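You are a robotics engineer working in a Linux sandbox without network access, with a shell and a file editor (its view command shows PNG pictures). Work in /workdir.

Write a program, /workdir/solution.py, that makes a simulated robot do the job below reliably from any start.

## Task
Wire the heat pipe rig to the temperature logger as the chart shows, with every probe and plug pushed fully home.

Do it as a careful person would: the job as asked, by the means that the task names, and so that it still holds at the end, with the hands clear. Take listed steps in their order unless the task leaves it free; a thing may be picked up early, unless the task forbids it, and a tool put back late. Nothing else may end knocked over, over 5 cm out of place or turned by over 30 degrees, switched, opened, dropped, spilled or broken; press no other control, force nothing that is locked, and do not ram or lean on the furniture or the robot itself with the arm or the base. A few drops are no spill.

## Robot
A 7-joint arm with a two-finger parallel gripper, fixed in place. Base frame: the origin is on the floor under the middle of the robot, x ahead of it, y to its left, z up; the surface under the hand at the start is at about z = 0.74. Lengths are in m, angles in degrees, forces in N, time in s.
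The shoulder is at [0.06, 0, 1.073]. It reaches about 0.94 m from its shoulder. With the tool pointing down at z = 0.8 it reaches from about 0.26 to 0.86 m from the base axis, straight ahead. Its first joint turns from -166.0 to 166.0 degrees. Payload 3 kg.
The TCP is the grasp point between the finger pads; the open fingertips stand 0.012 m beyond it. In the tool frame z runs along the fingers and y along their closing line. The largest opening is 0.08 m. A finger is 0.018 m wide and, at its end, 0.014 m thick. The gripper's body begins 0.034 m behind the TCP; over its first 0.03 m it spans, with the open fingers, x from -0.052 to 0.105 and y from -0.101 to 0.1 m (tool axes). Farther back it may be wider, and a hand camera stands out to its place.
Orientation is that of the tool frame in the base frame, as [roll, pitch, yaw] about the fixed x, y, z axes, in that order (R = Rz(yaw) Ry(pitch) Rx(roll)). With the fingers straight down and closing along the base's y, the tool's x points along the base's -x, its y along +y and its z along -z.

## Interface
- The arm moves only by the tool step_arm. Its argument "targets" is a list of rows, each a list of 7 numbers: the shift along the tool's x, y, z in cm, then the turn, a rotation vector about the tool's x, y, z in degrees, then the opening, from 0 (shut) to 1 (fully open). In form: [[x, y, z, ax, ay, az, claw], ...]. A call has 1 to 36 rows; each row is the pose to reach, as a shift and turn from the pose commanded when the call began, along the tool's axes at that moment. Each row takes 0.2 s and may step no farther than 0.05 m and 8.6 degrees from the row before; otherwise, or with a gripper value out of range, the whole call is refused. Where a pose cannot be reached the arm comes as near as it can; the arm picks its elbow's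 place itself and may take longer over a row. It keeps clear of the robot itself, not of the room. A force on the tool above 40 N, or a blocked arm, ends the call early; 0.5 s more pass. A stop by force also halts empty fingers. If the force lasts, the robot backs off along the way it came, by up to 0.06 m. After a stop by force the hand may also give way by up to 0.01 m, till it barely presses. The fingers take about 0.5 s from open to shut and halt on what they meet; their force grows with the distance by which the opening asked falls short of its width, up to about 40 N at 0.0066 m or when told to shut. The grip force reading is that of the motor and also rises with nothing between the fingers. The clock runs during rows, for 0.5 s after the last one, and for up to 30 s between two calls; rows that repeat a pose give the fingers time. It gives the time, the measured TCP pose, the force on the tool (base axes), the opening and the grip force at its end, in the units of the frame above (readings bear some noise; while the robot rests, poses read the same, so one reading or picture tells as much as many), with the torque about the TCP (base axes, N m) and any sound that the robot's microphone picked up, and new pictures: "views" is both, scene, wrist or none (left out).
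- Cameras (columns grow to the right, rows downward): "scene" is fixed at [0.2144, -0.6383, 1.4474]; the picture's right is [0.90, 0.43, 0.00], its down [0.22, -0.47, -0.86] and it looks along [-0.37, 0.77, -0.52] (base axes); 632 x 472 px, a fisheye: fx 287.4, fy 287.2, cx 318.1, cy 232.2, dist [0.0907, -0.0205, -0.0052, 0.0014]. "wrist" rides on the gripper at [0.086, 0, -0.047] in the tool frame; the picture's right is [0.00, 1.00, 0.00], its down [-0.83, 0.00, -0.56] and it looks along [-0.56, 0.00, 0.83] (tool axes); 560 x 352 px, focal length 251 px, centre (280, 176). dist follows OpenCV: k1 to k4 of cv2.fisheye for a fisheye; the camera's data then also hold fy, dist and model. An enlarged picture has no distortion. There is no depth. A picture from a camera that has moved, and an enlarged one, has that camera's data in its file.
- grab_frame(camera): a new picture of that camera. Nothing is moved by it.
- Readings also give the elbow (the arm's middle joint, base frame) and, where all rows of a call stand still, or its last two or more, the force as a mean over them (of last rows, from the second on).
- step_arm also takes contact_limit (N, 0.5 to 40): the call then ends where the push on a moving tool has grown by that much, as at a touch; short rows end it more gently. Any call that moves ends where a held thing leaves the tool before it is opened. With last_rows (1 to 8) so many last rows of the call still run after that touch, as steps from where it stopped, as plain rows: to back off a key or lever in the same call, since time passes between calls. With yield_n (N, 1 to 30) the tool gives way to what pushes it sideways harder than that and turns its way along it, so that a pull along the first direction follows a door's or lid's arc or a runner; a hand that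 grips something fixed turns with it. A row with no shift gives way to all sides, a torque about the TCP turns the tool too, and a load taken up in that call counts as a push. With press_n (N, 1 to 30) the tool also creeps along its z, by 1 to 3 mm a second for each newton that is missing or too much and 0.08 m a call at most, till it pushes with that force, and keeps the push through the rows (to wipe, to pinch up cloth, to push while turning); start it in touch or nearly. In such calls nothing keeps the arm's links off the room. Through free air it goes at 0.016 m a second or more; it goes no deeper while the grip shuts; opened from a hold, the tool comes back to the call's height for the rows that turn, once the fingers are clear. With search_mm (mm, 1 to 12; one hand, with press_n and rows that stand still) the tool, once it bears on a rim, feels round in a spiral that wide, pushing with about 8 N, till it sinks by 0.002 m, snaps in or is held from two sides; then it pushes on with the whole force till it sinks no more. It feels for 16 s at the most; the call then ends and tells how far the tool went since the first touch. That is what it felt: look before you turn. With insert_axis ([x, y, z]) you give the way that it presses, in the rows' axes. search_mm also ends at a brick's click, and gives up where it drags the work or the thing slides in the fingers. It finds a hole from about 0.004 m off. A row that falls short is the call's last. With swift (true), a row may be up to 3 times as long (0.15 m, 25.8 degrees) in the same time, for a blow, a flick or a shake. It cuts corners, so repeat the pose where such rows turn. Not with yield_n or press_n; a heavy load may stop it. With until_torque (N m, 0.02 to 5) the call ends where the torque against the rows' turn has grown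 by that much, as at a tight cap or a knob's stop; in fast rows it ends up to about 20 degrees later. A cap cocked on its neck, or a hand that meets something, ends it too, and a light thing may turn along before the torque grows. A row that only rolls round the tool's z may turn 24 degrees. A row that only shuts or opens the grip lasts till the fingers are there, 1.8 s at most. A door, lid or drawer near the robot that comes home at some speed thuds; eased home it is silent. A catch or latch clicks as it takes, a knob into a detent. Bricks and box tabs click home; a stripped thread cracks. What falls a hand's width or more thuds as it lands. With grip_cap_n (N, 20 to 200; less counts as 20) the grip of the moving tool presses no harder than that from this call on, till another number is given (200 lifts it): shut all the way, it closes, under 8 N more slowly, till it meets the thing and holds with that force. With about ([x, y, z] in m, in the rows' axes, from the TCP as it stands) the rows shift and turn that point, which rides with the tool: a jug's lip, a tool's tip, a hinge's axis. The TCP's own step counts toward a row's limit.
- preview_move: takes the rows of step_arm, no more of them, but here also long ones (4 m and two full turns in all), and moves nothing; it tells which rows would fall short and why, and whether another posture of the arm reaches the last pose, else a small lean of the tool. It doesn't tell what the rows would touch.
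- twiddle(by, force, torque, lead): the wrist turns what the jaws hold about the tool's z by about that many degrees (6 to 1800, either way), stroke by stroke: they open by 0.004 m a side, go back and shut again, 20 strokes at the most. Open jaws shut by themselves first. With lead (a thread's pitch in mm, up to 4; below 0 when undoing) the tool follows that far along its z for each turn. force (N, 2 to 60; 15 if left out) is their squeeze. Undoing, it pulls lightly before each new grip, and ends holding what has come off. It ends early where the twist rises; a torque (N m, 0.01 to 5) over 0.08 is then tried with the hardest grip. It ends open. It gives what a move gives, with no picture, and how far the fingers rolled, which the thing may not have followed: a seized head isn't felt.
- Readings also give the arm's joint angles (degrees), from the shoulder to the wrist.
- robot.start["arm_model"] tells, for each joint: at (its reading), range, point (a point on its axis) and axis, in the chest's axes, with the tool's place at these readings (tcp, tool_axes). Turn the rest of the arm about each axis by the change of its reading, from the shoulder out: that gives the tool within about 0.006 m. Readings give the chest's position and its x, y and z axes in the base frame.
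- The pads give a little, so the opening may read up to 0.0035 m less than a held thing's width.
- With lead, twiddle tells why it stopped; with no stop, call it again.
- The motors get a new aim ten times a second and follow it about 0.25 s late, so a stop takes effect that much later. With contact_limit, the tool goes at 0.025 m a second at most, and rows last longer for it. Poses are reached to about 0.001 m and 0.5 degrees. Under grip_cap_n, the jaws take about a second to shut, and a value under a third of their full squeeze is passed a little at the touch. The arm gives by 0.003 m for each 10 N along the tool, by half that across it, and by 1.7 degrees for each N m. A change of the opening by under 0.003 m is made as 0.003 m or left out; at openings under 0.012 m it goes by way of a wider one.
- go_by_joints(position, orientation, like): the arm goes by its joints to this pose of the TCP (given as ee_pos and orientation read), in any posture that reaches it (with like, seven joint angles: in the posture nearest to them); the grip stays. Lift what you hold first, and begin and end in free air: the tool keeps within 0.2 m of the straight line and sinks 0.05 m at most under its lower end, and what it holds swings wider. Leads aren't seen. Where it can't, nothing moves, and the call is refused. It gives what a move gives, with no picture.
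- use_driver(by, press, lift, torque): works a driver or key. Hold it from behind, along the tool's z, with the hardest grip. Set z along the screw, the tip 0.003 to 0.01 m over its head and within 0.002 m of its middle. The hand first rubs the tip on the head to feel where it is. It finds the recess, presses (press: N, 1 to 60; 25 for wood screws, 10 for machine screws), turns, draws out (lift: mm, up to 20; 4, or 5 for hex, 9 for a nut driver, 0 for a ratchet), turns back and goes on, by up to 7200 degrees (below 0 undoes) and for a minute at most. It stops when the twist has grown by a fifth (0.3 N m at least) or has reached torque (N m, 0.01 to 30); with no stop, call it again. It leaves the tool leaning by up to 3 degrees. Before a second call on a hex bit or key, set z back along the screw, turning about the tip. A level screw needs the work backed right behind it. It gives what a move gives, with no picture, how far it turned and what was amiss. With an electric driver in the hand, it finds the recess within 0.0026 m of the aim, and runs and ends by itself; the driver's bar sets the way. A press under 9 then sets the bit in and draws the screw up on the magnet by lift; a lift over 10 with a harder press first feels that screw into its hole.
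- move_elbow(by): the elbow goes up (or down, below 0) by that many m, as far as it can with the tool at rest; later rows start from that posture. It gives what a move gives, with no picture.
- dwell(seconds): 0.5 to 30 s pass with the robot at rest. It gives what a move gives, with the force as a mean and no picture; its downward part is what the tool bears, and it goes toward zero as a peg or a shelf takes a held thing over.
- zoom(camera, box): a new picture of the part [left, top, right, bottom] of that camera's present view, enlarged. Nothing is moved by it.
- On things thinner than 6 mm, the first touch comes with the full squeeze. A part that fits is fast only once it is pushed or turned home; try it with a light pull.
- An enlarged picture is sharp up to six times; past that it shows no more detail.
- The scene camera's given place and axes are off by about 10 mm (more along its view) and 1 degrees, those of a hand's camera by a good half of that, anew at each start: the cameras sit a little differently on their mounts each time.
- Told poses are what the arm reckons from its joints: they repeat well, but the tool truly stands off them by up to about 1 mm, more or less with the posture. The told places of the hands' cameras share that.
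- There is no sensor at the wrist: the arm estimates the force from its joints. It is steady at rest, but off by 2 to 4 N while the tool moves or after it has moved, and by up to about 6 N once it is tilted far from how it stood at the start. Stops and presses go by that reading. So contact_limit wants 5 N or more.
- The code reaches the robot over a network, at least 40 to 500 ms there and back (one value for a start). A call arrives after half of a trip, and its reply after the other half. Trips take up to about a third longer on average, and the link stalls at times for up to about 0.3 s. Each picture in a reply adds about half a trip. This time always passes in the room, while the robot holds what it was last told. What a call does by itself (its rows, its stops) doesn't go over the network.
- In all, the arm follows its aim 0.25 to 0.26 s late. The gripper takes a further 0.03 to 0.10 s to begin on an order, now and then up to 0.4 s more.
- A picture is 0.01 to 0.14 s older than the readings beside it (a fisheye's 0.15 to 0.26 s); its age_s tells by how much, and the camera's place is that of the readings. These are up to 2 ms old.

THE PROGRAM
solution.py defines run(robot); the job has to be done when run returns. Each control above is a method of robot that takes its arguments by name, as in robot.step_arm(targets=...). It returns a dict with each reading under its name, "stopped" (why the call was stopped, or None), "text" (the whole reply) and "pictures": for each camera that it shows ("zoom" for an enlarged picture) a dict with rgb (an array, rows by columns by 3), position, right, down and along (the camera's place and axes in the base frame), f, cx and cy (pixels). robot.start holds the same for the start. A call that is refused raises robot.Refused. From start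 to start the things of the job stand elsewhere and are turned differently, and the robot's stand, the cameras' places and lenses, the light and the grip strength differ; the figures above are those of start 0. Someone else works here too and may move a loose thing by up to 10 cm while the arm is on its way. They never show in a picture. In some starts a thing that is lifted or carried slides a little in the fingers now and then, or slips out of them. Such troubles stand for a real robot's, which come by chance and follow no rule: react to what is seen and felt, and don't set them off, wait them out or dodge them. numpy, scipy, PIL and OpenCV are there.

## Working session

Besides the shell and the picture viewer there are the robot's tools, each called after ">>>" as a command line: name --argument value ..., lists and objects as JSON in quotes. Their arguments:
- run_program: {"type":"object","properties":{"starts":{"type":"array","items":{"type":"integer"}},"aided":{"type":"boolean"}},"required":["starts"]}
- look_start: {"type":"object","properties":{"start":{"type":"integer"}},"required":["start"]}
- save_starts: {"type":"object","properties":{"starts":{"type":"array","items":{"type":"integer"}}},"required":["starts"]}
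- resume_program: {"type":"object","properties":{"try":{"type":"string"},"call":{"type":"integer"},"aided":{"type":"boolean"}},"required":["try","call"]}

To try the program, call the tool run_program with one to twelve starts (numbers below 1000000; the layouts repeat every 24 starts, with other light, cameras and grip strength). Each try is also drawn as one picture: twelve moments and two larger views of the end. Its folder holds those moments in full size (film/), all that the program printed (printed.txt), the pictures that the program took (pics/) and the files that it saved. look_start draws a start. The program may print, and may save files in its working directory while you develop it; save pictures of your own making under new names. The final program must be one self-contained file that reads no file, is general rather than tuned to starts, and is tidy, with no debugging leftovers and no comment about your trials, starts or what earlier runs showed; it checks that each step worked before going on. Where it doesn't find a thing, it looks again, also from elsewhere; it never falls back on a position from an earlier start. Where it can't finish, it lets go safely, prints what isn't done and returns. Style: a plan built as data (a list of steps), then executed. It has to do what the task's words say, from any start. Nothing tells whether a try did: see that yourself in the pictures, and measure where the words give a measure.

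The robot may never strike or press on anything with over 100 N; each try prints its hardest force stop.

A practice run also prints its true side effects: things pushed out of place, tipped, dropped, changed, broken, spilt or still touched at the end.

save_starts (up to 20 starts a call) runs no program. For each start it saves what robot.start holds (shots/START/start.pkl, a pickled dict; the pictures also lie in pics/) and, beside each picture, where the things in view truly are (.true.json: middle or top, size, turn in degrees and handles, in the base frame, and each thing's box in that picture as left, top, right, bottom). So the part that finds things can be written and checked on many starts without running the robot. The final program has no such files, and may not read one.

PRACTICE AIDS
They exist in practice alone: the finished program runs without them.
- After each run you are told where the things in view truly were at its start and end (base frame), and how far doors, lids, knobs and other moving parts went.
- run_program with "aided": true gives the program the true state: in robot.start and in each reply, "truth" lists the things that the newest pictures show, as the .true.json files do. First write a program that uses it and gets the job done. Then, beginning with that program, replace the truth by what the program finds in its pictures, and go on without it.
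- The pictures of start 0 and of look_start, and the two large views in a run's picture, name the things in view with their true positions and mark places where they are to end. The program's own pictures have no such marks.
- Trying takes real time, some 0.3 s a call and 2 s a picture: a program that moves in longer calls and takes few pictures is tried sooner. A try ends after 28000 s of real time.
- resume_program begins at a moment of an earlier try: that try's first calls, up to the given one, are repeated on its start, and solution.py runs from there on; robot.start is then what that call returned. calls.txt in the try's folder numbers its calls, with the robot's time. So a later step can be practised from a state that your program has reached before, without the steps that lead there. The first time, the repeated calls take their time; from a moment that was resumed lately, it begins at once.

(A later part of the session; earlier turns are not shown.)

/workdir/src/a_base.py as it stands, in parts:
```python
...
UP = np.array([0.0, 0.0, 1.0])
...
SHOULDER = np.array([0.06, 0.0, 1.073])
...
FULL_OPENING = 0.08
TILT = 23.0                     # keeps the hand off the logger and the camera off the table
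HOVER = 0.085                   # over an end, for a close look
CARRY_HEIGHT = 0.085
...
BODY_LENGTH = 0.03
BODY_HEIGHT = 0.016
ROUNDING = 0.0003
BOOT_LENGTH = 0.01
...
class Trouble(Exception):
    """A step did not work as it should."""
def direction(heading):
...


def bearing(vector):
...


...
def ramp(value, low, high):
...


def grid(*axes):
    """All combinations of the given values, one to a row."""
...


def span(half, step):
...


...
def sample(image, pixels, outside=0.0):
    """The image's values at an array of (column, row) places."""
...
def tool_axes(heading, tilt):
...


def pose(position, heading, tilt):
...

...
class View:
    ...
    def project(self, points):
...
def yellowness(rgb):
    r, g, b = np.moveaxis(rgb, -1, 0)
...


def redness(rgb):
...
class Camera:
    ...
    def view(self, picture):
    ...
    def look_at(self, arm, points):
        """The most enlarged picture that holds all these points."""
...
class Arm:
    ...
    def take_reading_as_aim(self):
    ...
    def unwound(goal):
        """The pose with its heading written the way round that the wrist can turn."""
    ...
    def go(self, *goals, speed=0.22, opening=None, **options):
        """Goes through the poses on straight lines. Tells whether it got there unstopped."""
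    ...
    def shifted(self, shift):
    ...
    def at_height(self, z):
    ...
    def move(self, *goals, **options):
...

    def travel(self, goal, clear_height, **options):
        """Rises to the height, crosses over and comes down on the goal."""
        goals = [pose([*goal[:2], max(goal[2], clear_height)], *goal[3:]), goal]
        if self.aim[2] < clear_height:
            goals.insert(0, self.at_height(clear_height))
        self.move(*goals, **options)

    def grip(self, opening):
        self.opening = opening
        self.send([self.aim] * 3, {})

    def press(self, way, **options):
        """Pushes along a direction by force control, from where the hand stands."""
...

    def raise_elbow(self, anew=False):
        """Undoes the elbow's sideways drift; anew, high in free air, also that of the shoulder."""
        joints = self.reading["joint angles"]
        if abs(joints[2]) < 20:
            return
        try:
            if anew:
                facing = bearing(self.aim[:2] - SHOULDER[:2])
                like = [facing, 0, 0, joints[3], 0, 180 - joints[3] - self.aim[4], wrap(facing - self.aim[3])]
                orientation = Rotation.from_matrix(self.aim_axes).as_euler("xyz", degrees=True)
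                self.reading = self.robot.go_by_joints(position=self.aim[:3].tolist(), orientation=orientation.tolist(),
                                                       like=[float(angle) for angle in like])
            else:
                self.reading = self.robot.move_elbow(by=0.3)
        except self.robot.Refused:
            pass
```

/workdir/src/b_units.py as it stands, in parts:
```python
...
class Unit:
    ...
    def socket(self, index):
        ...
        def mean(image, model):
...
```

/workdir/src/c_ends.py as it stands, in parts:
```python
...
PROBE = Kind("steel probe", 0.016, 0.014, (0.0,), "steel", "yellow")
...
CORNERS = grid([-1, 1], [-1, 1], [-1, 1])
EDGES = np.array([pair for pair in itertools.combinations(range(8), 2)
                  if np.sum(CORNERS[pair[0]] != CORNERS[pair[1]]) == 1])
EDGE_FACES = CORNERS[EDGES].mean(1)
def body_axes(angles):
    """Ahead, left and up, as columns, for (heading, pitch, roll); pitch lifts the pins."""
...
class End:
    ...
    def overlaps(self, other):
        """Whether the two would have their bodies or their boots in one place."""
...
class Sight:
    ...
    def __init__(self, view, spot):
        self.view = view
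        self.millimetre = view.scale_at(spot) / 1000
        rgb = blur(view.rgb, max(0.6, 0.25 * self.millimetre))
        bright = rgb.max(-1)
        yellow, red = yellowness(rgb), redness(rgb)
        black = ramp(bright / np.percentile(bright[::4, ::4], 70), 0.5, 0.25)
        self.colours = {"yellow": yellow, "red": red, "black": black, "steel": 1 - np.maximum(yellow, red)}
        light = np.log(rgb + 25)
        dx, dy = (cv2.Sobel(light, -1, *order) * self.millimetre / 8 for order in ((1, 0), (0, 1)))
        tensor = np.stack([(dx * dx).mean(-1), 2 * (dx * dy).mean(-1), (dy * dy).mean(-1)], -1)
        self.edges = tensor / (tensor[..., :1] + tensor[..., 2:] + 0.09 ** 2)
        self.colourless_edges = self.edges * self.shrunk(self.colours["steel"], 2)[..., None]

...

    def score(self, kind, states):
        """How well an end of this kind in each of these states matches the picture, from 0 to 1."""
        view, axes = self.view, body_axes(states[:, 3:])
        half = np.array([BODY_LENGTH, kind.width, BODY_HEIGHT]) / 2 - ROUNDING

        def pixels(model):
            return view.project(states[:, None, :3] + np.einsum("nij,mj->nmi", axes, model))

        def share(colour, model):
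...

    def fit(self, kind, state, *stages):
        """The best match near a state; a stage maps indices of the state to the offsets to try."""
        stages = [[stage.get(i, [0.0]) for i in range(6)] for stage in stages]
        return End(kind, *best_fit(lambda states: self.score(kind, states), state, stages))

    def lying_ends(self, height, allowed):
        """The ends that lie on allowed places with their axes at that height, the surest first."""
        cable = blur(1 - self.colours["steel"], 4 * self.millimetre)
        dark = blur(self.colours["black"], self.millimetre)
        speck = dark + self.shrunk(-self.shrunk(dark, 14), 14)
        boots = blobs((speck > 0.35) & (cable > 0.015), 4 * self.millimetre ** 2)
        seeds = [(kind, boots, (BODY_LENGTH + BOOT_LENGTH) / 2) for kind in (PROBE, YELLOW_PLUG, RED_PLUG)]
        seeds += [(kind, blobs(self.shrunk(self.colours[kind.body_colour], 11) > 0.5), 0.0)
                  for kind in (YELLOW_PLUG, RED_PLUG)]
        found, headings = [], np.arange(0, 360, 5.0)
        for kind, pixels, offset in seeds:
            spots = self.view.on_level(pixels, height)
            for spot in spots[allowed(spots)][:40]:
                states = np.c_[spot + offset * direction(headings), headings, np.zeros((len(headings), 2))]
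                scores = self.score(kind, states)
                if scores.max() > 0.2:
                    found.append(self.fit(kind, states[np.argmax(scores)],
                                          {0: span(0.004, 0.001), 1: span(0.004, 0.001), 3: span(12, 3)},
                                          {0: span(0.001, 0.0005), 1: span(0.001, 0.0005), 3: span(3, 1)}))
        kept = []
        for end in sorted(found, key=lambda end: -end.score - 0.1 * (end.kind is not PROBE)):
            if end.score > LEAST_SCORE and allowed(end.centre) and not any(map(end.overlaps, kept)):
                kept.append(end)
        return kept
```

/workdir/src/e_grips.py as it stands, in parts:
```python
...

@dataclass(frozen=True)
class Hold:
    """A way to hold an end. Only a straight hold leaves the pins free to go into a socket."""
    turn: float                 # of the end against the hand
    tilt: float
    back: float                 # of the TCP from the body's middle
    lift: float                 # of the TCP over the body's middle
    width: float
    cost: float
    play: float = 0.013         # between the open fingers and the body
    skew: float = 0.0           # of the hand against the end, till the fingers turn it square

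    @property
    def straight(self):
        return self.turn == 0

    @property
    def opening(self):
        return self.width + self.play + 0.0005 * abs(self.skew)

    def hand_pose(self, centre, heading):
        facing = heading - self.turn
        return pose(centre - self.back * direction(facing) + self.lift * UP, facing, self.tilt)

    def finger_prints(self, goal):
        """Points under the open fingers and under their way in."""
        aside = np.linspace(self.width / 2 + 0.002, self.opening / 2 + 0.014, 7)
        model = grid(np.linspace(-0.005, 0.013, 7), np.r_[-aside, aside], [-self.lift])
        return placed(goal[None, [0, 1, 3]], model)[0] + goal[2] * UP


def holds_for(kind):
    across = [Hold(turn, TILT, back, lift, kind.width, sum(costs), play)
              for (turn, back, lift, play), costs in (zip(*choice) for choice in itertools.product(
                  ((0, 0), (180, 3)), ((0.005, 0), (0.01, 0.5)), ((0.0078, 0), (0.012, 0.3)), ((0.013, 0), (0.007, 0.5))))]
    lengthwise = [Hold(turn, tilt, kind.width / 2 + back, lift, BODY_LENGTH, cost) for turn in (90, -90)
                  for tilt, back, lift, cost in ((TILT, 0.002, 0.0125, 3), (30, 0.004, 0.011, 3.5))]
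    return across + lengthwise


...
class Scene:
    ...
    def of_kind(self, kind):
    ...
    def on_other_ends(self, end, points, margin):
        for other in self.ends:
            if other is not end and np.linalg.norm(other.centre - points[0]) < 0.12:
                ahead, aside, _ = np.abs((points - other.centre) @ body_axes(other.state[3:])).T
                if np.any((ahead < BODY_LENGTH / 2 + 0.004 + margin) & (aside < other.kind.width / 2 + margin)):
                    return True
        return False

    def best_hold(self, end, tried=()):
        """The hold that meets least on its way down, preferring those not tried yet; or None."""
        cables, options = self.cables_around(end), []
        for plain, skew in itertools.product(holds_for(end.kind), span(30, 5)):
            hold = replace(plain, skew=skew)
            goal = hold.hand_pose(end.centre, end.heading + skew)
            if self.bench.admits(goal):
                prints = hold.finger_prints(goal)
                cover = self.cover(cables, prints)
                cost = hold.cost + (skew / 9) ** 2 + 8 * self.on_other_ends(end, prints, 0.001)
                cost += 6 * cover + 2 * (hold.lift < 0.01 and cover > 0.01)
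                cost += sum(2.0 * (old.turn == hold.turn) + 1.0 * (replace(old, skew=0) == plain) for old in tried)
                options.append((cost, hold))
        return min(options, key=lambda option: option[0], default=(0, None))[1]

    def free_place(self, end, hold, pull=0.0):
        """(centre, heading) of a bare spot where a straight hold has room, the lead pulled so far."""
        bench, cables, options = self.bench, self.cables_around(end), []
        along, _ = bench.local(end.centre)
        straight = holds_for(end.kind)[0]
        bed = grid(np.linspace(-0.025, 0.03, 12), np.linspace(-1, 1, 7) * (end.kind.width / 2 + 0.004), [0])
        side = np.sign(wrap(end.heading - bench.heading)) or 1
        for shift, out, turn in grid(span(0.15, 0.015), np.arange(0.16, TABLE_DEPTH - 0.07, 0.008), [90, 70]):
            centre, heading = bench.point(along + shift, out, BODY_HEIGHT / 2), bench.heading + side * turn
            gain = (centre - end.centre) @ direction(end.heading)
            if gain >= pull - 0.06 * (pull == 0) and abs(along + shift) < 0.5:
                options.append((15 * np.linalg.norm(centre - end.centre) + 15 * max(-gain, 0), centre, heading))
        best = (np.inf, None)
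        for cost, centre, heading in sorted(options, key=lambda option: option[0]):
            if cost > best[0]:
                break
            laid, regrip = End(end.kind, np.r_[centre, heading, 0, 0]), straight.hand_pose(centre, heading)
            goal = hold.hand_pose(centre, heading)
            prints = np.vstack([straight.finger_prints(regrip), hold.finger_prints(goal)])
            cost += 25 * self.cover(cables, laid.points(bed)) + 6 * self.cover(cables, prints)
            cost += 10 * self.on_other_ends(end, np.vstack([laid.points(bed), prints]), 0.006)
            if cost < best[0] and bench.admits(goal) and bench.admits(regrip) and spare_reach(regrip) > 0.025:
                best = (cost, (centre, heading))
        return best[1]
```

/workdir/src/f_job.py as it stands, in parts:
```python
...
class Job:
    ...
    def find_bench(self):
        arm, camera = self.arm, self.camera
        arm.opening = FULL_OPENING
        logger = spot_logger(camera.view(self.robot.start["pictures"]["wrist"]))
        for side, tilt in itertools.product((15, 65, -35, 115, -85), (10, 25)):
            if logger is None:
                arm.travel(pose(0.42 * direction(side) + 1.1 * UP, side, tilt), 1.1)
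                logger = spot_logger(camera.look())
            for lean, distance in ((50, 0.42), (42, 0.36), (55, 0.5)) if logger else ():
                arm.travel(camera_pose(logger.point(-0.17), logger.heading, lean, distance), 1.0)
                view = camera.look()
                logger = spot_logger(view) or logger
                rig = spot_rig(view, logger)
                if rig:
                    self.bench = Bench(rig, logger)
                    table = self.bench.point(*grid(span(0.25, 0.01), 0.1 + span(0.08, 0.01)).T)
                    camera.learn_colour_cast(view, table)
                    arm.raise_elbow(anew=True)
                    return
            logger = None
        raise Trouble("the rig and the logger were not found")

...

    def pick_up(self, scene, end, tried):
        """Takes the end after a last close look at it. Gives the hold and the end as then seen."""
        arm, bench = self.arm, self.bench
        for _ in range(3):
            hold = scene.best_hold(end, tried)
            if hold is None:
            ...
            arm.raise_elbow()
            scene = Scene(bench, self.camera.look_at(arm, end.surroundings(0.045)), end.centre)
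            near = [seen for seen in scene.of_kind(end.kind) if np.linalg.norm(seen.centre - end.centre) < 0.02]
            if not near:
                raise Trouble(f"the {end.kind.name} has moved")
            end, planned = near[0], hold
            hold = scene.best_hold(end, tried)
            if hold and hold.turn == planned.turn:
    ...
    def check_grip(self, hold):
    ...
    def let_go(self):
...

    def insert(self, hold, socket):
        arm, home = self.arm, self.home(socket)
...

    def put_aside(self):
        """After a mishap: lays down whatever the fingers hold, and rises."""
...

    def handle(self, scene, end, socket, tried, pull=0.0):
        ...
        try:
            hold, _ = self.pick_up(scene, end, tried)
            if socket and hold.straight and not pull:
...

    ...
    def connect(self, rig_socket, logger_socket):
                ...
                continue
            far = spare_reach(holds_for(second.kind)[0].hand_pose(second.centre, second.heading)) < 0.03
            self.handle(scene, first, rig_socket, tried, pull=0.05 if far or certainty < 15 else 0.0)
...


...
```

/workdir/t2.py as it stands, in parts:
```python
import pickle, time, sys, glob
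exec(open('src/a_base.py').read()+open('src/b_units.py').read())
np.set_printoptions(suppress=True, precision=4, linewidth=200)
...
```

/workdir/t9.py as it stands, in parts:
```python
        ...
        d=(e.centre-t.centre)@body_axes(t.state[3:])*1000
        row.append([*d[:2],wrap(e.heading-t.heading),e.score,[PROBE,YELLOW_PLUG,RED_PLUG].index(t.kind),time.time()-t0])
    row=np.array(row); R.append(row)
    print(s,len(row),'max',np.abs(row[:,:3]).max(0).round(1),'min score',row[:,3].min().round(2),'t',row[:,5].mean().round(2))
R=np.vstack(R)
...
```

```bash
cd /workdir; python - <<'EOF'
s=open('src/a_base.py').read()
s=s.replace('''TILT = 23.0                     # keeps the hand off the logger and the camera off the table
''','''RIG_TILT = 5.0
LOGGER_TILT = 23.0              # keeps the hand off the logger and the camera off the table
''')
s=s.replace("ROUNDING = 0.0003","ROUNDING = 0.0018               # of the body's edges")
a=s.index("    def travel(self")
b=s.index("    def grip(self")
s=s[:a]+'''    def travel(self, goal, clear_height, **options):
        """With empty fingers: rises to the height, crosses over and comes down on the goal."""
        over = pose([*goal[:2], max(goal[2], clear_height)], *goal[3:])
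        rise = [self.at_height(clear_height)] if self.aim[2] < clear_height else []
        if not self.go(*rise, over, goal, **options):
            if not self.reading["stopped"]:
                self.unwind(over)
            self.move(over, goal)

'''+s[b:]
a=s.index("    def raise_elbow(self")
s=s[:a]+'''    def raise_elbow(self):
        """Undoes the elbow's sideways drift, with the hand at rest."""
        if abs(self.reading["joint angles"][2]) > 20:
            try:
                self.reading = self.robot.move_elbow(by=0.3)
            except self.robot.Refused:
                pass

    def unwind(self, goal):
        """Goes through free air to the goal, in a posture with no joint twisted aside."""
        facing = bearing(goal[:2] - SHOULDER[:2])
        _, shoulder, _, elbow, _, _, _ = self.reading["joint angles"]
        shoulder = shoulder if abs(self.reading["joint angles"][2]) < 45 else 0.0
        like = [facing, shoulder, 0.0, elbow, 0.0, 180 - elbow - shoulder - goal[4], facing - self.unwound(goal)[3]]
        orientation = Rotation.from_matrix(tool_axes(*goal[3:])).as_euler("xyz", degrees=True)
        try:
            self.reading = self.robot.go_by_joints(position=goal[:3].tolist(), orientation=orientation.tolist(),
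                                                   like=[float(angle) for angle in like])
            self.take_reading_as_aim()
        except self.robot.Refused:
            pass

    def straighten(self):
        """High in free air: leaves a twisted posture."""
        joints = self.reading["joint angles"]
        if abs(joints[2]) > 20 or abs(joints[4]) > 60:
            self.unwind(self.aim)
'''
open('src/a_base.py','w').write(s)

s=open('src/c_ends.py').read()
s=s.replace('''        yellow, red = yellowness(rgb), redness(rgb)
''','''        r, g, b = np.moveaxis(rgb, -1, 0)
        warm = ramp((r - b) / (r + 8), 0.17, 0.4) * ramp(r, 25, 45)
        yellow = warm * ramp((g - b) / np.maximum(r - b, 1), 0.3, 0.55)
''').replace('''{"yellow": yellow, "red": red, "black": black, "steel": 1 - np.maximum(yellow, red)}''','''{"yellow": yellow, "red": warm - yellow, "black": black, "steel": 1 - warm}''')
a=s.index("    def score(self"); b=s.index("    def fit(self")
s=s[:a]+'''    def pixels(self, states, model):
        """Where the model's points show, for a body in each of these states."""
        flat = np.reshape(model, (-1, 3)) if np.ndim(model) < 4 else np.reshape(model, (len(states), -1, 3))
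        points = states[:, None, :3] + flat @ body_axes(states[:, 3:]).transpose(0, 2, 1)
        return self.view.project(points).reshape((len(states),) + np.shape(model)[-3:-1] + (2,))

    def share(self, colour, states, model):
        return sample(self.colours[colour], self.pixels(states, model))

    def sharpness(self, edges, states, lines):
        """How clear an edge runs along each of the model's lines."""
        ends = self.pixels(states, lines)
        run = ends[:, :, 1:] - ends[:, :, :1]
        x, y = np.moveaxis(run[:, :, 0] / (np.linalg.norm(run, axis=-1) + 1e-6), -1, 0)
        tensor = sample(edges, ends[:, :, :1] + run * np.linspace(0.05, 0.95, 7)[:, None]).mean(2)
        return tensor[..., 0] * y * y - tensor[..., 1] * x * y + tensor[..., 2] * x * x

    def outline(self, kind, states):
        """The lines of the rounded body's twelve edges as seen, and how many faces show at each."""
        core = np.array([BODY_LENGTH, kind.width, BODY_HEIGHT]) / 2 - ROUNDING
        eye = np.einsum("ni,nij->nj", self.view.position - states[:, :3], body_axes(states[:, 3:]))
        faces_seen = np.sum(eye[:, None] * EDGE_FACES > core + ROUNDING, -1)
        grazing = np.cross(eye[:, None] - EDGE_FACES * core, EDGE_FACES == 0)
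        grazing *= np.sign(np.sum(grazing * EDGE_FACES, -1, keepdims=True))
        outward = np.where(faces_seen[..., None] == 1, grazing, EDGE_FACES)
        outward = outward / (np.linalg.norm(outward, axis=-1, keepdims=True) + 1e-9)
        return (CORNERS * core)[EDGES] + ROUNDING * outward[:, :, None], faces_seen

    def score(self, kind, states):
        """How well an end of this kind in each of these states matches the picture, from 0 to 1."""
        lines, faces_seen = self.outline(kind, states)
        if kind is PROBE:       # its sides mirror the table, so the rim of its top face counts most
            edges, weights = self.colourless_edges, np.where(EDGE_FACES[:, 2] > 0, 1, 0.25) * (faces_seen > 0)
        else:
            edges, weights = self.edges, np.choose(faces_seen, [0, 1, 0.15])
        weights = weights * np.where(EDGE_FACES[:, 0] == 0, 1.5, np.where(EDGE_FACES[:, 2] == 0, 0.4, 1))
        outline = np.sum(self.sharpness(edges, states, lines) * weights, 1) / weights.sum(1)
        front, rear = BODY_LENGTH / 2, -BODY_LENGTH / 2
        pins = self.sharpness(edges, states, [[[front + kind.pin * part, place + side, 0] for part in (0.5, 0.87)]
                                              for place in kind.pin_places for side in (-0.0012, 0.0012)])
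        boot = self.share("black", states, grid(rear - np.array([0.003, 0.005, 0.007]), span(0.0015, 0.0015), [0.001]))
        cable = self.share(kind.cable_colour, states,
                           grid(rear - BOOT_LENGTH - np.array([0.003, 0.006]), span(0.001, 0.001), [0]))
        body = self.share(kind.body_colour, states, grid(span(0.012, 0.004), np.linspace(-0.4, 0.4, 4) * kind.width, [0.005]))
        return ramp(body.mean(1), 0, 0.75) * (0.45 * outline + 0.15 * pins.mean(1) + 0.25 * boot.mean(1) + 0.15 * cable.max(1))

'''+s[b:]
s=s.replace('''    def lying_ends(self''','''    def refit(self, end):
        """The end, found anew near its place; it may lie aslant on something."""
        fits = []
        for rise in (0.0, 0.003, 0.008, 0.016):
            centre = end.centre + rise * UP
            if rise > 0.004:
                centre = end.centre + (self.view.position - end.centre) * rise / (self.view.position - end.centre)[2]
            fit = self.fit(end.kind, [*centre, *end.state[3:]],
                           {0: span(0.007, 0.001), 1: span(0.007, 0.001), 3: span(6, 3)},
                           {0: span(0.001, 0.0005), 1: span(0.001, 0.0005), 3: span(3, 1), 4: span(15 * (rise > 0), 5)})
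            fits.append((fit.score - 0.03 * (rise > 0) - 3 * rise, fit))
        return max(fits, key=lambda fit: fit[0])[1]

    def lying_ends(self''')
open('src/c_ends.py','w').write(s)

s=open('src/e_grips.py').read()
a=s.index("def holds_for"); b=s.index("@dataclass\nclass Bench")
s=s[:a]+'''def holds_for(kind, straight_tilt):
    """The ways to hold such an end, the best first."""
    def lift(tilt, gap):        # with the fingers' lowest corner so far over the table
        return 0.012 * np.cos(np.radians(tilt)) + 0.009 * np.sin(np.radians(tilt)) + gap - BODY_HEIGHT / 2

    choices = itertools.product((((0, straight_tilt), 0), ((180, RIG_TILT), 3)), ((0.0, 0), (0.005, 0.5)),
                                ((0.0012, 0), (0.0052, 0.3)), ((0.013, 0), (0.007, 0.5)))
    across = [Hold(turn, tilt, back + tilt / 4600, lift(tilt, gap), gap, kind.width, play, sum(costs))
              for ((turn, tilt), back, gap, play), costs in (zip(*choice) for choice in choices)]
    lengthwise = [Hold(turn, tilt, kind.width / 2 + back, height, 0.005, BODY_LENGTH, 0.013, cost) for turn in (90, -90)
                  for tilt, back, height, cost in ((23, 0.002, 0.0125, 3), (30, 0.004, 0.011, 3.5))]
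    return across + lengthwise


'''+s[b:]
s=s.replace('''    width: float
    cost: float
    play: float = 0.013         # between the open fingers and the body
''','''    gap: float                  # under the fingers
    width: float
    play: float                 # between the open fingers and the body
    cost: float
''')
s=s.replace('''        model = grid(np.linspace(-0.005, 0.013, 7), np.r_[-aside, aside], [-self.lift])''','''        ahead = 0.012 * np.sin(np.radians(self.tilt)) + span(0.009, 0.003)
        model = grid(ahead, np.r_[-aside, aside], [-self.lift])''')
s=s.replace("def best_hold(self, end, tried=()):","def best_hold(self, end, tilt, tried=()):").replace("holds_for(end.kind), span(30, 5)","holds_for(end.kind, tilt), span(30, 5)")
s=s.replace("hold.lift < 0.01 and cover","hold.gap < 0.004 and cover")
s=s.replace("straight = holds_for(end.kind)[0]","straight = holds_for(end.kind, LOGGER_TILT)[0]")
s=s.replace("if other is not end and np.linalg.norm(other.centre - points[0]) < 0.12:","if not other.overlaps(end) and np.linalg.norm(other.centre - points[0]) < 0.12:")
open('src/e_grips.py','w').write(s)

s=open('src/f_job.py').read()
s=s.replace("arm.raise_elbow(anew=True)","arm.straighten()")
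s=s.replace("def pick_up(self, scene, end, tried):","def pick_up(self, scene, end, tilt, tried):").replace("scene.best_hold(end, tried)","scene.best_hold(end, tilt, tried)")
s=s.replace('''            near = [seen for seen in scene.of_kind(end.kind) if np.linalg.norm(seen.centre - end.centre) < 0.02]
            if not near:
                raise Trouble(f"the {end.kind.name} has moved")
            end, planned = near[0], hold
''','''            end, planned = scene.sight.refit(end), hold
            if end.score < LEAST_SCORE:
                raise Trouble(f"the {end.kind.name} has moved")
''')
s=s.replace("hold, _ = self.pick_up(scene, end, tried)","hold, _ = self.pick_up(scene, end, LOGGER_TILT if socket and socket.unit == \"logger\" else RIG_TILT, tried)")
s=s.replace("holds_for(second.kind)[0]","holds_for(second.kind, LOGGER_TILT)[0]")
a=s.index("    def insert(self"); b=s.index("    def put_aside")
s=s[:a]+'''    def look_in_hand(self, hold):
        arm = self.arm
        centre = arm.position + hold.back * direction(arm.aim[3]) - hold.lift * UP
        self.camera.look_at(arm, centre + CORNERS * [0.028, 0.018, 0.012] @ body_axes([arm.aim[3], 0, 0]).T)

    def insert(self, hold, socket):
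        arm, home = self.arm, self.home(socket)
        inward, goal = direction(home.heading), hold.hand_pose(home.centre, home.heading)
        before = pose(goal[:3] - 0.07 * inward, *goal[3:])
        before[2] = self.bench.table + CARRY_HEIGHT
        arm.move(before, speed=0.12)
        arm.raise_elbow()
        self.look_in_hand(hold)
        arm.move(pose(goal[:3] - (socket.kind.pin + 0.025) * inward + 0.008 * UP, *goal[3:]),
                 pose(goal[:3] - (socket.kind.pin + 0.006) * inward, *goal[3:]), speed=0.06)
        self.check_grip(hold)
        self.look_in_hand(hold)
        arm.press(inward, press_n=20, search_mm=5)
        snapped, short = "snap" in arm.reading["text"], (goal[:3] - arm.position) @ inward
        print(socket.label, "miss", np.round((goal[:3] - arm.position) @ body_axes(home.state[3:]) * 1000, 1), snapped, end=" ")
        if short < socket.kind.pin - 0.003:
            bottom = pose(arm.position + max(short, 0) * inward, *goal[3:])
            for beyond in (0.008, 0.012):
                arm.go(pose(bottom[:3] + beyond * inward, *goal[3:]), speed=0.008)
                snapped |= "snap" in arm.reading["text"]
                short = (goal[:3] - arm.position) @ inward
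                print("->", round(short * 1000, 1), round(-arm.reading["contact_force"] @ inward if 0 else -np.dot(arm.reading["contact_force"], inward)), snapped, end=" ")
                if snapped:
                    break
            arm.go(pose(arm.position, *goal[3:]))
        print()
        if not snapped and short > 0.002:
            arm.move(arm.shifted(-0.03 * inward), before, speed=0.06)
            raise Trouble(f"the {socket.kind.name} did not go into {socket.label}")
        self.bench.seated[socket] = home
        self.let_go()

'''+s[b:]
s=s.replace('round(-arm.reading["contact_force"] @ inward if 0 else -np.dot','round(-np.dot')
open('src/f_job.py','w').write(s)
EOF
python t6.py 0 1 2 3 5 9 10 11 12 13 14 15 2>&1 | cut -c1-170 | head -14; sed -i 's/E=\[e for e in S.lying_ends.*/E=[S.refit(End(t.kind,t.state+[0.002,-0.002,0,2,0,0]))]/; s/row.append(\[\*d\[:2\],/zs.append((round(d[2]),e.state[4])); row.append([*d[:2],/; s/^    row=\[\]/    row=[]; zs=[]/; s/row\[:,5\].mean().round(2))/row[:,5].mean().round(2),[z for z in zs if z[0]>1])/' t9.py; python t9.py 0 1 2 3 5 9 10 11 12 13 14 15 2>&1 | cut -c1-170| head -20
```

```text
0 10 maxerr 3.2 2.0 scores [0.81 0.86 0.77 0.88 0.8  0.84 0.83 0.87 0.78 0.87] kinds True extra [] 1.0
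1 11 maxerr 2.5 2.0 scores [0.83 0.86 0.77 0.85 0.79 0.82 0.8  0.82 0.78 0.82] kinds True extra [('steel probe', 0.53)] 1.1
2 11 maxerr 3.5 1.0 scores [0.87 0.87 0.79 0.88 0.82 0.88 0.8  0.89 0.79 0.89] kinds True extra [('steel probe', 0.56)] 1.1
3 10 maxerr 1.7 2.0 scores [0.78 0.86 0.64 0.89 0.69 0.87 0.68 0.84 0.71 0.85] kinds True extra [] 0.9
5 10 maxerr 2.8 2.0 scores [0.89 0.89 0.85 0.89 0.84 0.91 0.82 0.9  0.86 0.91] kinds True extra [] 1.2
9 10 maxerr 1.6 4.0 scores [0.85 0.88 0.8  0.89 0.82 0.92 0.79 0.89 0.81 0.88] kinds True extra [] 1.1
10 10 maxerr 3.3 2.0 scores [0.83 0.89 0.78 0.87 0.8  0.92 0.82 0.88 0.78 0.89] kinds True extra [] 1.1
11 10 maxerr 1.6 2.0 scores [0.87 0.87 0.77 0.89 0.83 0.88 0.84 0.9  0.78 0.89] kinds True extra [] 1.0
12 10 maxerr 2.8 2.0 scores [0.84 0.88 0.81 0.89 0.79 0.89 0.84 0.88 0.82 0.89] kinds True extra [] 1.1
13 10 maxerr 2.7 2.0 scores [0.84 0.86 0.83 0.83 0.82 0.79 0.81 0.76 0.78 0.81] kinds True extra [] 0.9
14 10 maxerr 1.3 2.0 scores [0.86 0.88 0.84 0.89 0.86 0.9  0.82 0.9  0.8  0.9 ] kinds True extra [] 1.0
15 10 maxerr 2.2 2.0 scores [0.85 0.85 0.83 0.89 0.77 0.84 0.75 0.88 0.77 0.89] kinds True extra [] 0.8
0 10 max [2.5 0.9 1. ] min score 0.8 t 0.17 []
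1 10 max [1.1 2.5 1. ] min score 0.78 t 0.17 []
2 10 max [1.5 2.7 1. ] min score 0.78 t 0.15 []
3 10 max [1.3 1.7 2. ] min score 0.81 t 0.18 []
5 10 max [3.1 1.8 2. ] min score 0.86 t 0.16 []
9 10 max [3.  2.5 2. ] min score 0.77 t 0.17 []
10 10 max [1.5 1.5 1. ] min score 0.84 t 0.17 []
11 10 max [1. 1. 2.] min score 0.74 t 0.18 []
12 6 max [2.  1.5 1. ] min score 0.86 t 0.14 []
13 10 max [3.1 2.6 1. ] min score 0.79 t 0.17 []
14 10 max [1.4 1.1 2. ] min score 0.85 t 0.16 []
15 10 max [2.5 3.5 2. ] min score 0.74 t 0.13 []
0 [-1.    0.02  0.06  0.84] [1.02 1.2  1.01 0.05]
1 [-0.4   0.23 -0.2   0.93] [1.14 1.18 0.72 0.02]
2 [ 0.09 -0.01  0.26  0.93] [0.92 1.22 0.85 0.03]
```

```bash
cd /workdir && ls && wc -l src/* && cat src/a_base.py
```

```text
__pycache__
build.sh
devlib.py
dv.py
exp1.py
exp2.py
exp3.py
exp4.py
exp5.py
exp6.py
exp7.py
ins.py
lg.py
mont.py
pics
rect.py
rm.py
runs
shots
solution.py
src
start0
t1.py
t10.py
t2.py
t3.py
t4.py
t5.py
t6.py
t7.py
t8.py
t9.py
tri.py
v
  372 src/a_base.py
  159 src/b_units.py
  171 src/c_ends.py
   58 src/d_trace.py
   24 src/dev_rec.py
  177 src/e_grips.py
  262 src/f_job.py
 1223 total
"""Wires the heat pipe rig to the temperature logger as the chart shows.

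Lengths are in metres and angles in degrees. A pose of the hand is (x, y, z, heading, tilt):
the hand camera faces the heading, and the fingers lean toward it by the tilt.
"""
import itertools
from dataclasses import dataclass, field, replace

import cv2
import numpy as np
from scipy.optimize import least_squares, linear_sum_assignment
from scipy.spatial.transform import Rotation

UP = np.array([0.0, 0.0, 1.0])
NOMINAL_TABLE = 0.74

# The hand.
SHOULDER = np.array([0.06, 0.0, 1.073])
CAMERA_IN_TOOL = np.array([0.086, 0.0, -0.047])
CAMERA_LEAN = 34.0
FULL_OPENING = 0.08
RIG_TILT = 5.0
LOGGER_TILT = 23.0              # keeps the hand off the logger and the camera off the table
HOVER = 0.085                   # over an end, for a close look
CARRY_HEIGHT = 0.085

# The rig and the logger.
SOCKET_HEIGHT = 0.042
LABEL_HEIGHT = 0.064            # of the logger's coloured labels
LOGGER_PITCH = 0.05
RIG_PITCH = 0.055
PIN_SPACING = 0.011
TABLE_DEPTH = 0.35              # in front of the units

# The leads.
BODY_LENGTH = 0.03
BODY_HEIGHT = 0.016
ROUNDING = 0.0018               # of the body's edges
BOOT_LENGTH = 0.01
CABLE_LENGTH = 0.475            # from boot to boot
LEAST_SCORE = 0.5               # of a match that counts as an end
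NO_CABLE = 90.0                 # the cost of a trace that finds no way


class Trouble(Exception):
    """A step did not work as it should."""


def direction(heading):
    a = np.radians(heading)
    return np.stack([np.cos(a), np.sin(a), np.zeros_like(a)], -1)


def bearing(vector):
    return float(np.degrees(np.arctan2(vector[1], vector[0])))


def wrap(angle):
    return (angle + 180.0) % 360.0 - 180.0


def ramp(value, low, high):
    return np.clip((value - low) / (high - low), 0.0, 1.0)


def grid(*axes):
    """All combinations of the given values, one to a row."""
    return np.stack(np.meshgrid(*axes, indexing="ij"), -1).reshape(-1, len(axes))


def span(half, step):
    count = int(round(half / step))
    return np.arange(-count, count + 1) * step


def blur(image, sigma):
    return cv2.GaussianBlur(image, (0, 0), sigma)


def sample(image, pixels, outside=0.0):
    """The image's values at an array of (column, row) places."""
    flat = np.asarray(pixels, np.float32).reshape(-1, 2)
    padded = np.pad(flat, ((0, -len(flat) % 1024), (0, 0))).reshape(-1, 1024, 2)
    values = cv2.remap(image, padded, None, cv2.INTER_LINEAR, borderValue=(outside,) * 4)
    values = values.reshape((-1,) + image.shape[2:])[:len(flat)]
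    return values.reshape(pixels.shape[:-1] + image.shape[2:])


def tool_axes(heading, tilt):
    turn = Rotation.from_euler("ZY", [heading, -tilt], degrees=True)
    return turn.as_matrix() @ np.diag([-1.0, 1.0, -1.0])


def pose(position, heading, tilt):
    return np.array([*position, heading, tilt], float)


def camera_pose(target, heading, lean, distance):
    """The pose whose camera looks at the target from that far, leaning so much from plumb."""
    tilt = lean - CAMERA_LEAN
    sight = direction(heading) * np.sin(np.radians(lean)) - UP * np.cos(np.radians(lean))
    return pose(target - distance * sight - tool_axes(heading, tilt) @ CAMERA_IN_TOOL, heading, tilt)


def spare_reach(goal):
    """How much farther the arm could stretch at this pose."""
    along = tool_axes(*goal[3:])[:, 2]
    flange = goal[:3] - 0.21 * along - SHOULDER
    axial = flange @ along
    return 0.719 - np.hypot(axial, np.linalg.norm(flange - axial * along) - 0.088)


def wrist_turn(goal):
    """The hand's heading against the arm's, counted from the middle of the wrist's range."""
    return wrap(goal[3] - bearing(goal[:2] - SHOULDER[:2]) - 45)


def wrist_allows(goal):
    return abs(wrist_turn(goal)) < 145


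# ---------------------------------------------------------------- pictures

class View:
    """A white-balanced picture and its pinhole camera."""

    def __init__(self, rgb, position, axes, focal, centre):
        self.rgb, self.position, self.axes = rgb, position, axes
        self.focal, self.centre = focal, np.asarray(centre, float)

    def remounted(self, mount):
        """The view with its camera shifted and turned, along and about its own axes."""
        return View(self.rgb, self.position + self.axes @ mount[:3],
                    self.axes @ Rotation.from_rotvec(mount[3:]).as_matrix(), self.focal, self.centre)

    def project(self, points):
        local = (points - self.position) @ self.axes
        return local[..., :2] / np.maximum(local[..., 2:], 1e-4) * self.focal + self.centre

    def on_level(self, pixels, height):
        """Where the rays through these pixels meet the level plane at that height."""
        flat = (np.asarray(pixels, float) - self.centre) / self.focal
        rays = flat @ self.axes[:, :2].T + self.axes[:, 2]
        return self.position + rays * (height - self.position[2]) / np.minimum(rays[..., 2:], -1e-3)

    def shows(self, points, margin=1):
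        pixels = self.project(points)
        return np.all((pixels >= margin) & (pixels < np.array(self.rgb.shape[1::-1]) - margin - 1), -1)

    def paste(self, piece):
        """Lays in another view from the same place, matching its brightness."""
        def lens(view):
            return np.array([[view.focal, 0, view.centre[0]], [0, view.focal, view.centre[1]], [0, 0, 1]])
        warp = lens(self) @ self.axes.T @ piece.axes @ np.linalg.inv(lens(piece))
        size = self.rgb.shape[1::-1]
        rgb = cv2.warpPerspective(piece.rgb, warp, size, flags=cv2.INTER_CUBIC, borderMode=cv2.BORDER_REPLICATE)
        covered = cv2.warpPerspective(np.ones(piece.rgb.shape[:2], np.uint8), warp, size, flags=cv2.INTER_NEAREST) > 0
        gain = np.median((grey(self.rgb[covered]) + 1) / (grey(rgb[covered]) + 1))
        self.rgb[covered] = np.maximum(rgb[covered] * gain, 0)

    def scale_at(self, point):
        """Pixels to the metre at that point."""
        return self.focal / ((point - self.position) @ self.axes[:, 2])


def grey(rgb):
    return rgb.mean(-1)


def yellowness(rgb):
    r, g, b = np.moveaxis(rgb, -1, 0)
    return ramp((g - b) / (g + 8), 0.18, 0.42) * ramp(g / (r + 4), 0.5, 0.65) * ramp(r, 25, 45)


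def redness(rgb):
    r, g, b = np.moveaxis(rgb, -1, 0)
    return ramp((r - np.maximum(g, b)) / (r + 8), 0.3, 0.6) * ramp(r, 25, 45)


def white_balance(pixels):
    """The gains that make the commonest pale colour among these pixels grey."""
    pixels = pixels.reshape(-1, 3).astype(np.float32)
    pale = pixels[(pixels.min(1) > 0.55 * pixels.max(1)) & (pixels.min(1) > 30) & (pixels.max(1) < 250)]
    if len(pale) < 100:
        return np.ones(3, np.float32)
    return 1 / np.median(pale / pale.mean(1, keepdims=True), 0)


def blobs(mask, least=1):
    """The centres of a mask's patches, the largest first."""
    _, _, stats, centres = cv2.connectedComponentsWithStats(mask.astype(np.uint8))
    areas = stats[1:, cv2.CC_STAT_AREA]
    order = np.argsort(-areas)
    return centres[1:][order[areas[order] >= least]]


class Camera:
    """The hand camera, with what is known of its mount and its colour cast."""

    def __init__(self, robot):
        self.robot = robot
        self.mount = np.zeros(6)
        self.gains = None

    def learn_colour_cast(self, view, grey_points):
        self.gains = self.last_gains * white_balance(sample(view.rgb, view.project(grey_points)))

    def view(self, picture):
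        gains = self.last_gains = white_balance(picture["rgb"]) if self.gains is None else self.gains
        axes = np.stack([picture["right"], picture["down"], picture["along"]], 1)
        centre = (picture["cx"] - 0.5, picture["cy"] - 0.5)
        told = View(picture["rgb"].astype(np.float32) * gains, np.array(picture["position"], float),
                    Rotation.from_matrix(axes).as_matrix(), picture["f"], centre)
        return told.remounted(self.mount)

    def look(self):
        return self.view(self.robot.grab_frame(camera="wrist")["pictures"]["wrist"])

    def zoom(self, box):
        box = [int(round(edge)) for edge in box]
        return self.view(self.robot.zoom(camera="wrist", box=box)["pictures"]["zoom"])

    def panorama(self, rows, times=3):
        """The present view, enlarged piece by piece over these rows of pieces."""
        whole = self.look()
        height, width = whole.rgb.shape[:2]
        rgb = cv2.resize(whole.rgb, None, fx=times, fy=times, interpolation=cv2.INTER_CUBIC)
        large = View(rgb, whole.position, whole.axes, whole.focal * times, (whole.centre + 0.5) * times - 0.5)
        for row, column in itertools.product(rows, range(times)):
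            piece = self.zoom(np.array([column, row, column + 1, row + 1]) * [width, height, width, height] / times)
            large.paste(piece)
        return large

    def look_at(self, arm, points):
        """The most enlarged picture that holds all these points."""
        lens = self.robot.start["pictures"]["wrist"]
        size = np.array(lens["rgb"].shape[1::-1], float)
        local = ((points - arm.position) @ arm.axes - CAMERA_IN_TOOL) @ camera_axes_in_tool()
        local = (local - self.mount[:3]) @ Rotation.from_rotvec(self.mount[3:]).as_matrix()
        pixels = local[:, :2] / np.maximum(local[:, 2:], 1e-3) * lens["f"] + [lens["cx"], lens["cy"]]
        low, high = pixels.min(0), pixels.max(0)
        extent = size * np.clip(np.max((high - low) / size), 1 / 6, 1)
        corner = np.clip((low + high - extent) / 2, 0, size - extent)
        return self.zoom([*corner, *(corner + extent)])


def camera_axes_in_tool():
    s, c = np.sin(np.radians(CAMERA_LEAN)), np.cos(np.radians(CAMERA_LEAN))
    return np.array([[0, 1, 0], [-c, 0, -s], [-s, 0, c]]).T


# ---------------------------------------------------------------- the arm

class Arm:
    """Moves the hand through poses, keeping track of what it was last told."""

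    def __init__(self, robot):
        self.robot = robot
        self.reading = robot.start
        self.opening = min(FULL_OPENING, robot.start["grip_width"])
        self.take_reading_as_aim()

    @property
    def position(self):
        return np.array(self.reading["ee_pos"], float)

    @property
    def axes(self):
        return Rotation.from_euler("xyz", self.reading["orientation"], degrees=True).as_matrix()

    @property
    def width(self):
        return self.reading["grip_width"]

    def take_reading_as_aim(self):
        self.aim_position, self.aim_axes = self.position, self.axes
        heading = bearing(self.aim_axes[:, 1]) - 90
        tilt = np.degrees(np.arctan2(self.aim_axes[:, 2] @ direction(heading), -self.aim_axes[2, 2]))
        self.aim = pose(self.position, heading, tilt)

    @staticmethod
    def unwound(goal):
        """The pose with its heading written the way round that the wrist can turn."""
        return pose(goal[:3], bearing(goal[:2] - SHOULDER[:2]) + 45 + wrist_turn(goal), goal[4])

    def go(self, *goals, speed=0.22, opening=None, **options):
        """Goes through the poses on straight lines. Tells whether it got there unstopped."""
        if opening is not None:
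            self.opening = opening
        path, last = [], self.unwound(self.aim)
        for goal in map(self.unwound, goals):
            rows = max(np.linalg.norm(goal[:3] - last[:3]) / (0.2 * speed), np.linalg.norm(goal[3:] - last[3:]) / 8)
            path += list(np.linspace(last, goal, int(rows) + 2)[1:])
            last = goal
        path.append(last)
        while path:
            turns = np.abs(np.array(path)[:36, 3] - path[0][3])
            count = len(turns) if turns.max() < 150 else int(np.argmax(turns >= 150))
            if not self.send(path[:count], options):
                return False
            path = path[count:]
        return True

    def send(self, path, options):
        rows = []
        for step in path:
            shift = (step[:3] - self.aim_position) @ self.aim_axes * 100
            turn = Rotation.from_matrix(self.aim_axes.T @ tool_axes(*step[3:])).as_rotvec(degrees=True)
            rows.append([*shift.tolist(), *turn.tolist(), self.opening / FULL_OPENING])
        self.reading = self.robot.step_arm(targets=rows, views="none", **options)
        if self.reading["stopped"] or np.linalg.norm(self.position - path[-1][:3]) > 0.015:
            self.take_reading_as_aim()
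            return False
        self.aim, self.aim_position, self.aim_axes = path[-1], path[-1][:3], tool_axes(*path[-1][3:])
        return True

    def shifted(self, shift):
        return pose(self.aim[:3] + shift, *self.aim[3:])

    def at_height(self, z):
        return self.shifted(UP * (z - self.aim[2]))

    def move(self, *goals, **options):
        if not self.go(*goals, **options):
            raise Trouble(f"the arm was held up ({self.reading['stopped'] or 'out of reach'})")

    def travel(self, goal, clear_height, **options):
        """With empty fingers: rises to the height, crosses over and comes down on the goal."""
        over = pose([*goal[:2], max(goal[2], clear_height)], *goal[3:])
        rise = [self.at_height(clear_height)] if self.aim[2] < clear_height else []
        if not self.go(*rise, over, goal, **options):
            if not self.reading["stopped"]:
                self.unwind(over)
            self.move(over, goal)

    def grip(self, opening):
        self.opening = opening
        self.send([self.aim] * 3, {})

    def press(self, way, **options):
        """Pushes along a direction by force control, from where the hand stands."""
        rows = [[0.0] * 6 + [self.opening / FULL_OPENING]] * 10
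        self.reading = self.robot.step_arm(targets=rows, views="none", insert_axis=(way @ self.aim_axes).tolist(), **options)
        self.take_reading_as_aim()

    def raise_elbow(self):
        """Undoes the elbow's sideways drift, with the hand at rest."""
        if abs(self.reading["joint angles"][2]) > 20:
            try:
                self.reading = self.robot.move_elbow(by=0.3)
            except self.robot.Refused:
                pass

    def unwind(self, goal):
        """Goes through free air to the goal, in a posture with no joint twisted aside."""
        facing = bearing(goal[:2] - SHOULDER[:2])
        _, shoulder, _, elbow, _, _, _ = self.reading["joint angles"]
        shoulder = shoulder if abs(self.reading["joint angles"][2]) < 45 else 0.0
        like = [facing, shoulder, 0.0, elbow, 0.0, 180 - elbow - shoulder - goal[4], facing - self.unwound(goal)[3]]
        orientation = Rotation.from_matrix(tool_axes(*goal[3:])).as_euler("xyz", degrees=True)
        try:
            self.reading = self.robot.go_by_joints(position=goal[:3].tolist(), orientation=orientation.tolist(),
                                                   like=[float(angle) for angle in like])
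            self.take_reading_as_aim()
        except self.robot.Refused:
            pass

    def straighten(self):
        """High in free air: leaves a twisted posture."""
        joints = self.reading["joint angles"]
        if abs(joints[2]) > 20 or abs(joints[4]) > 60:
            self.unwind(self.aim)
```

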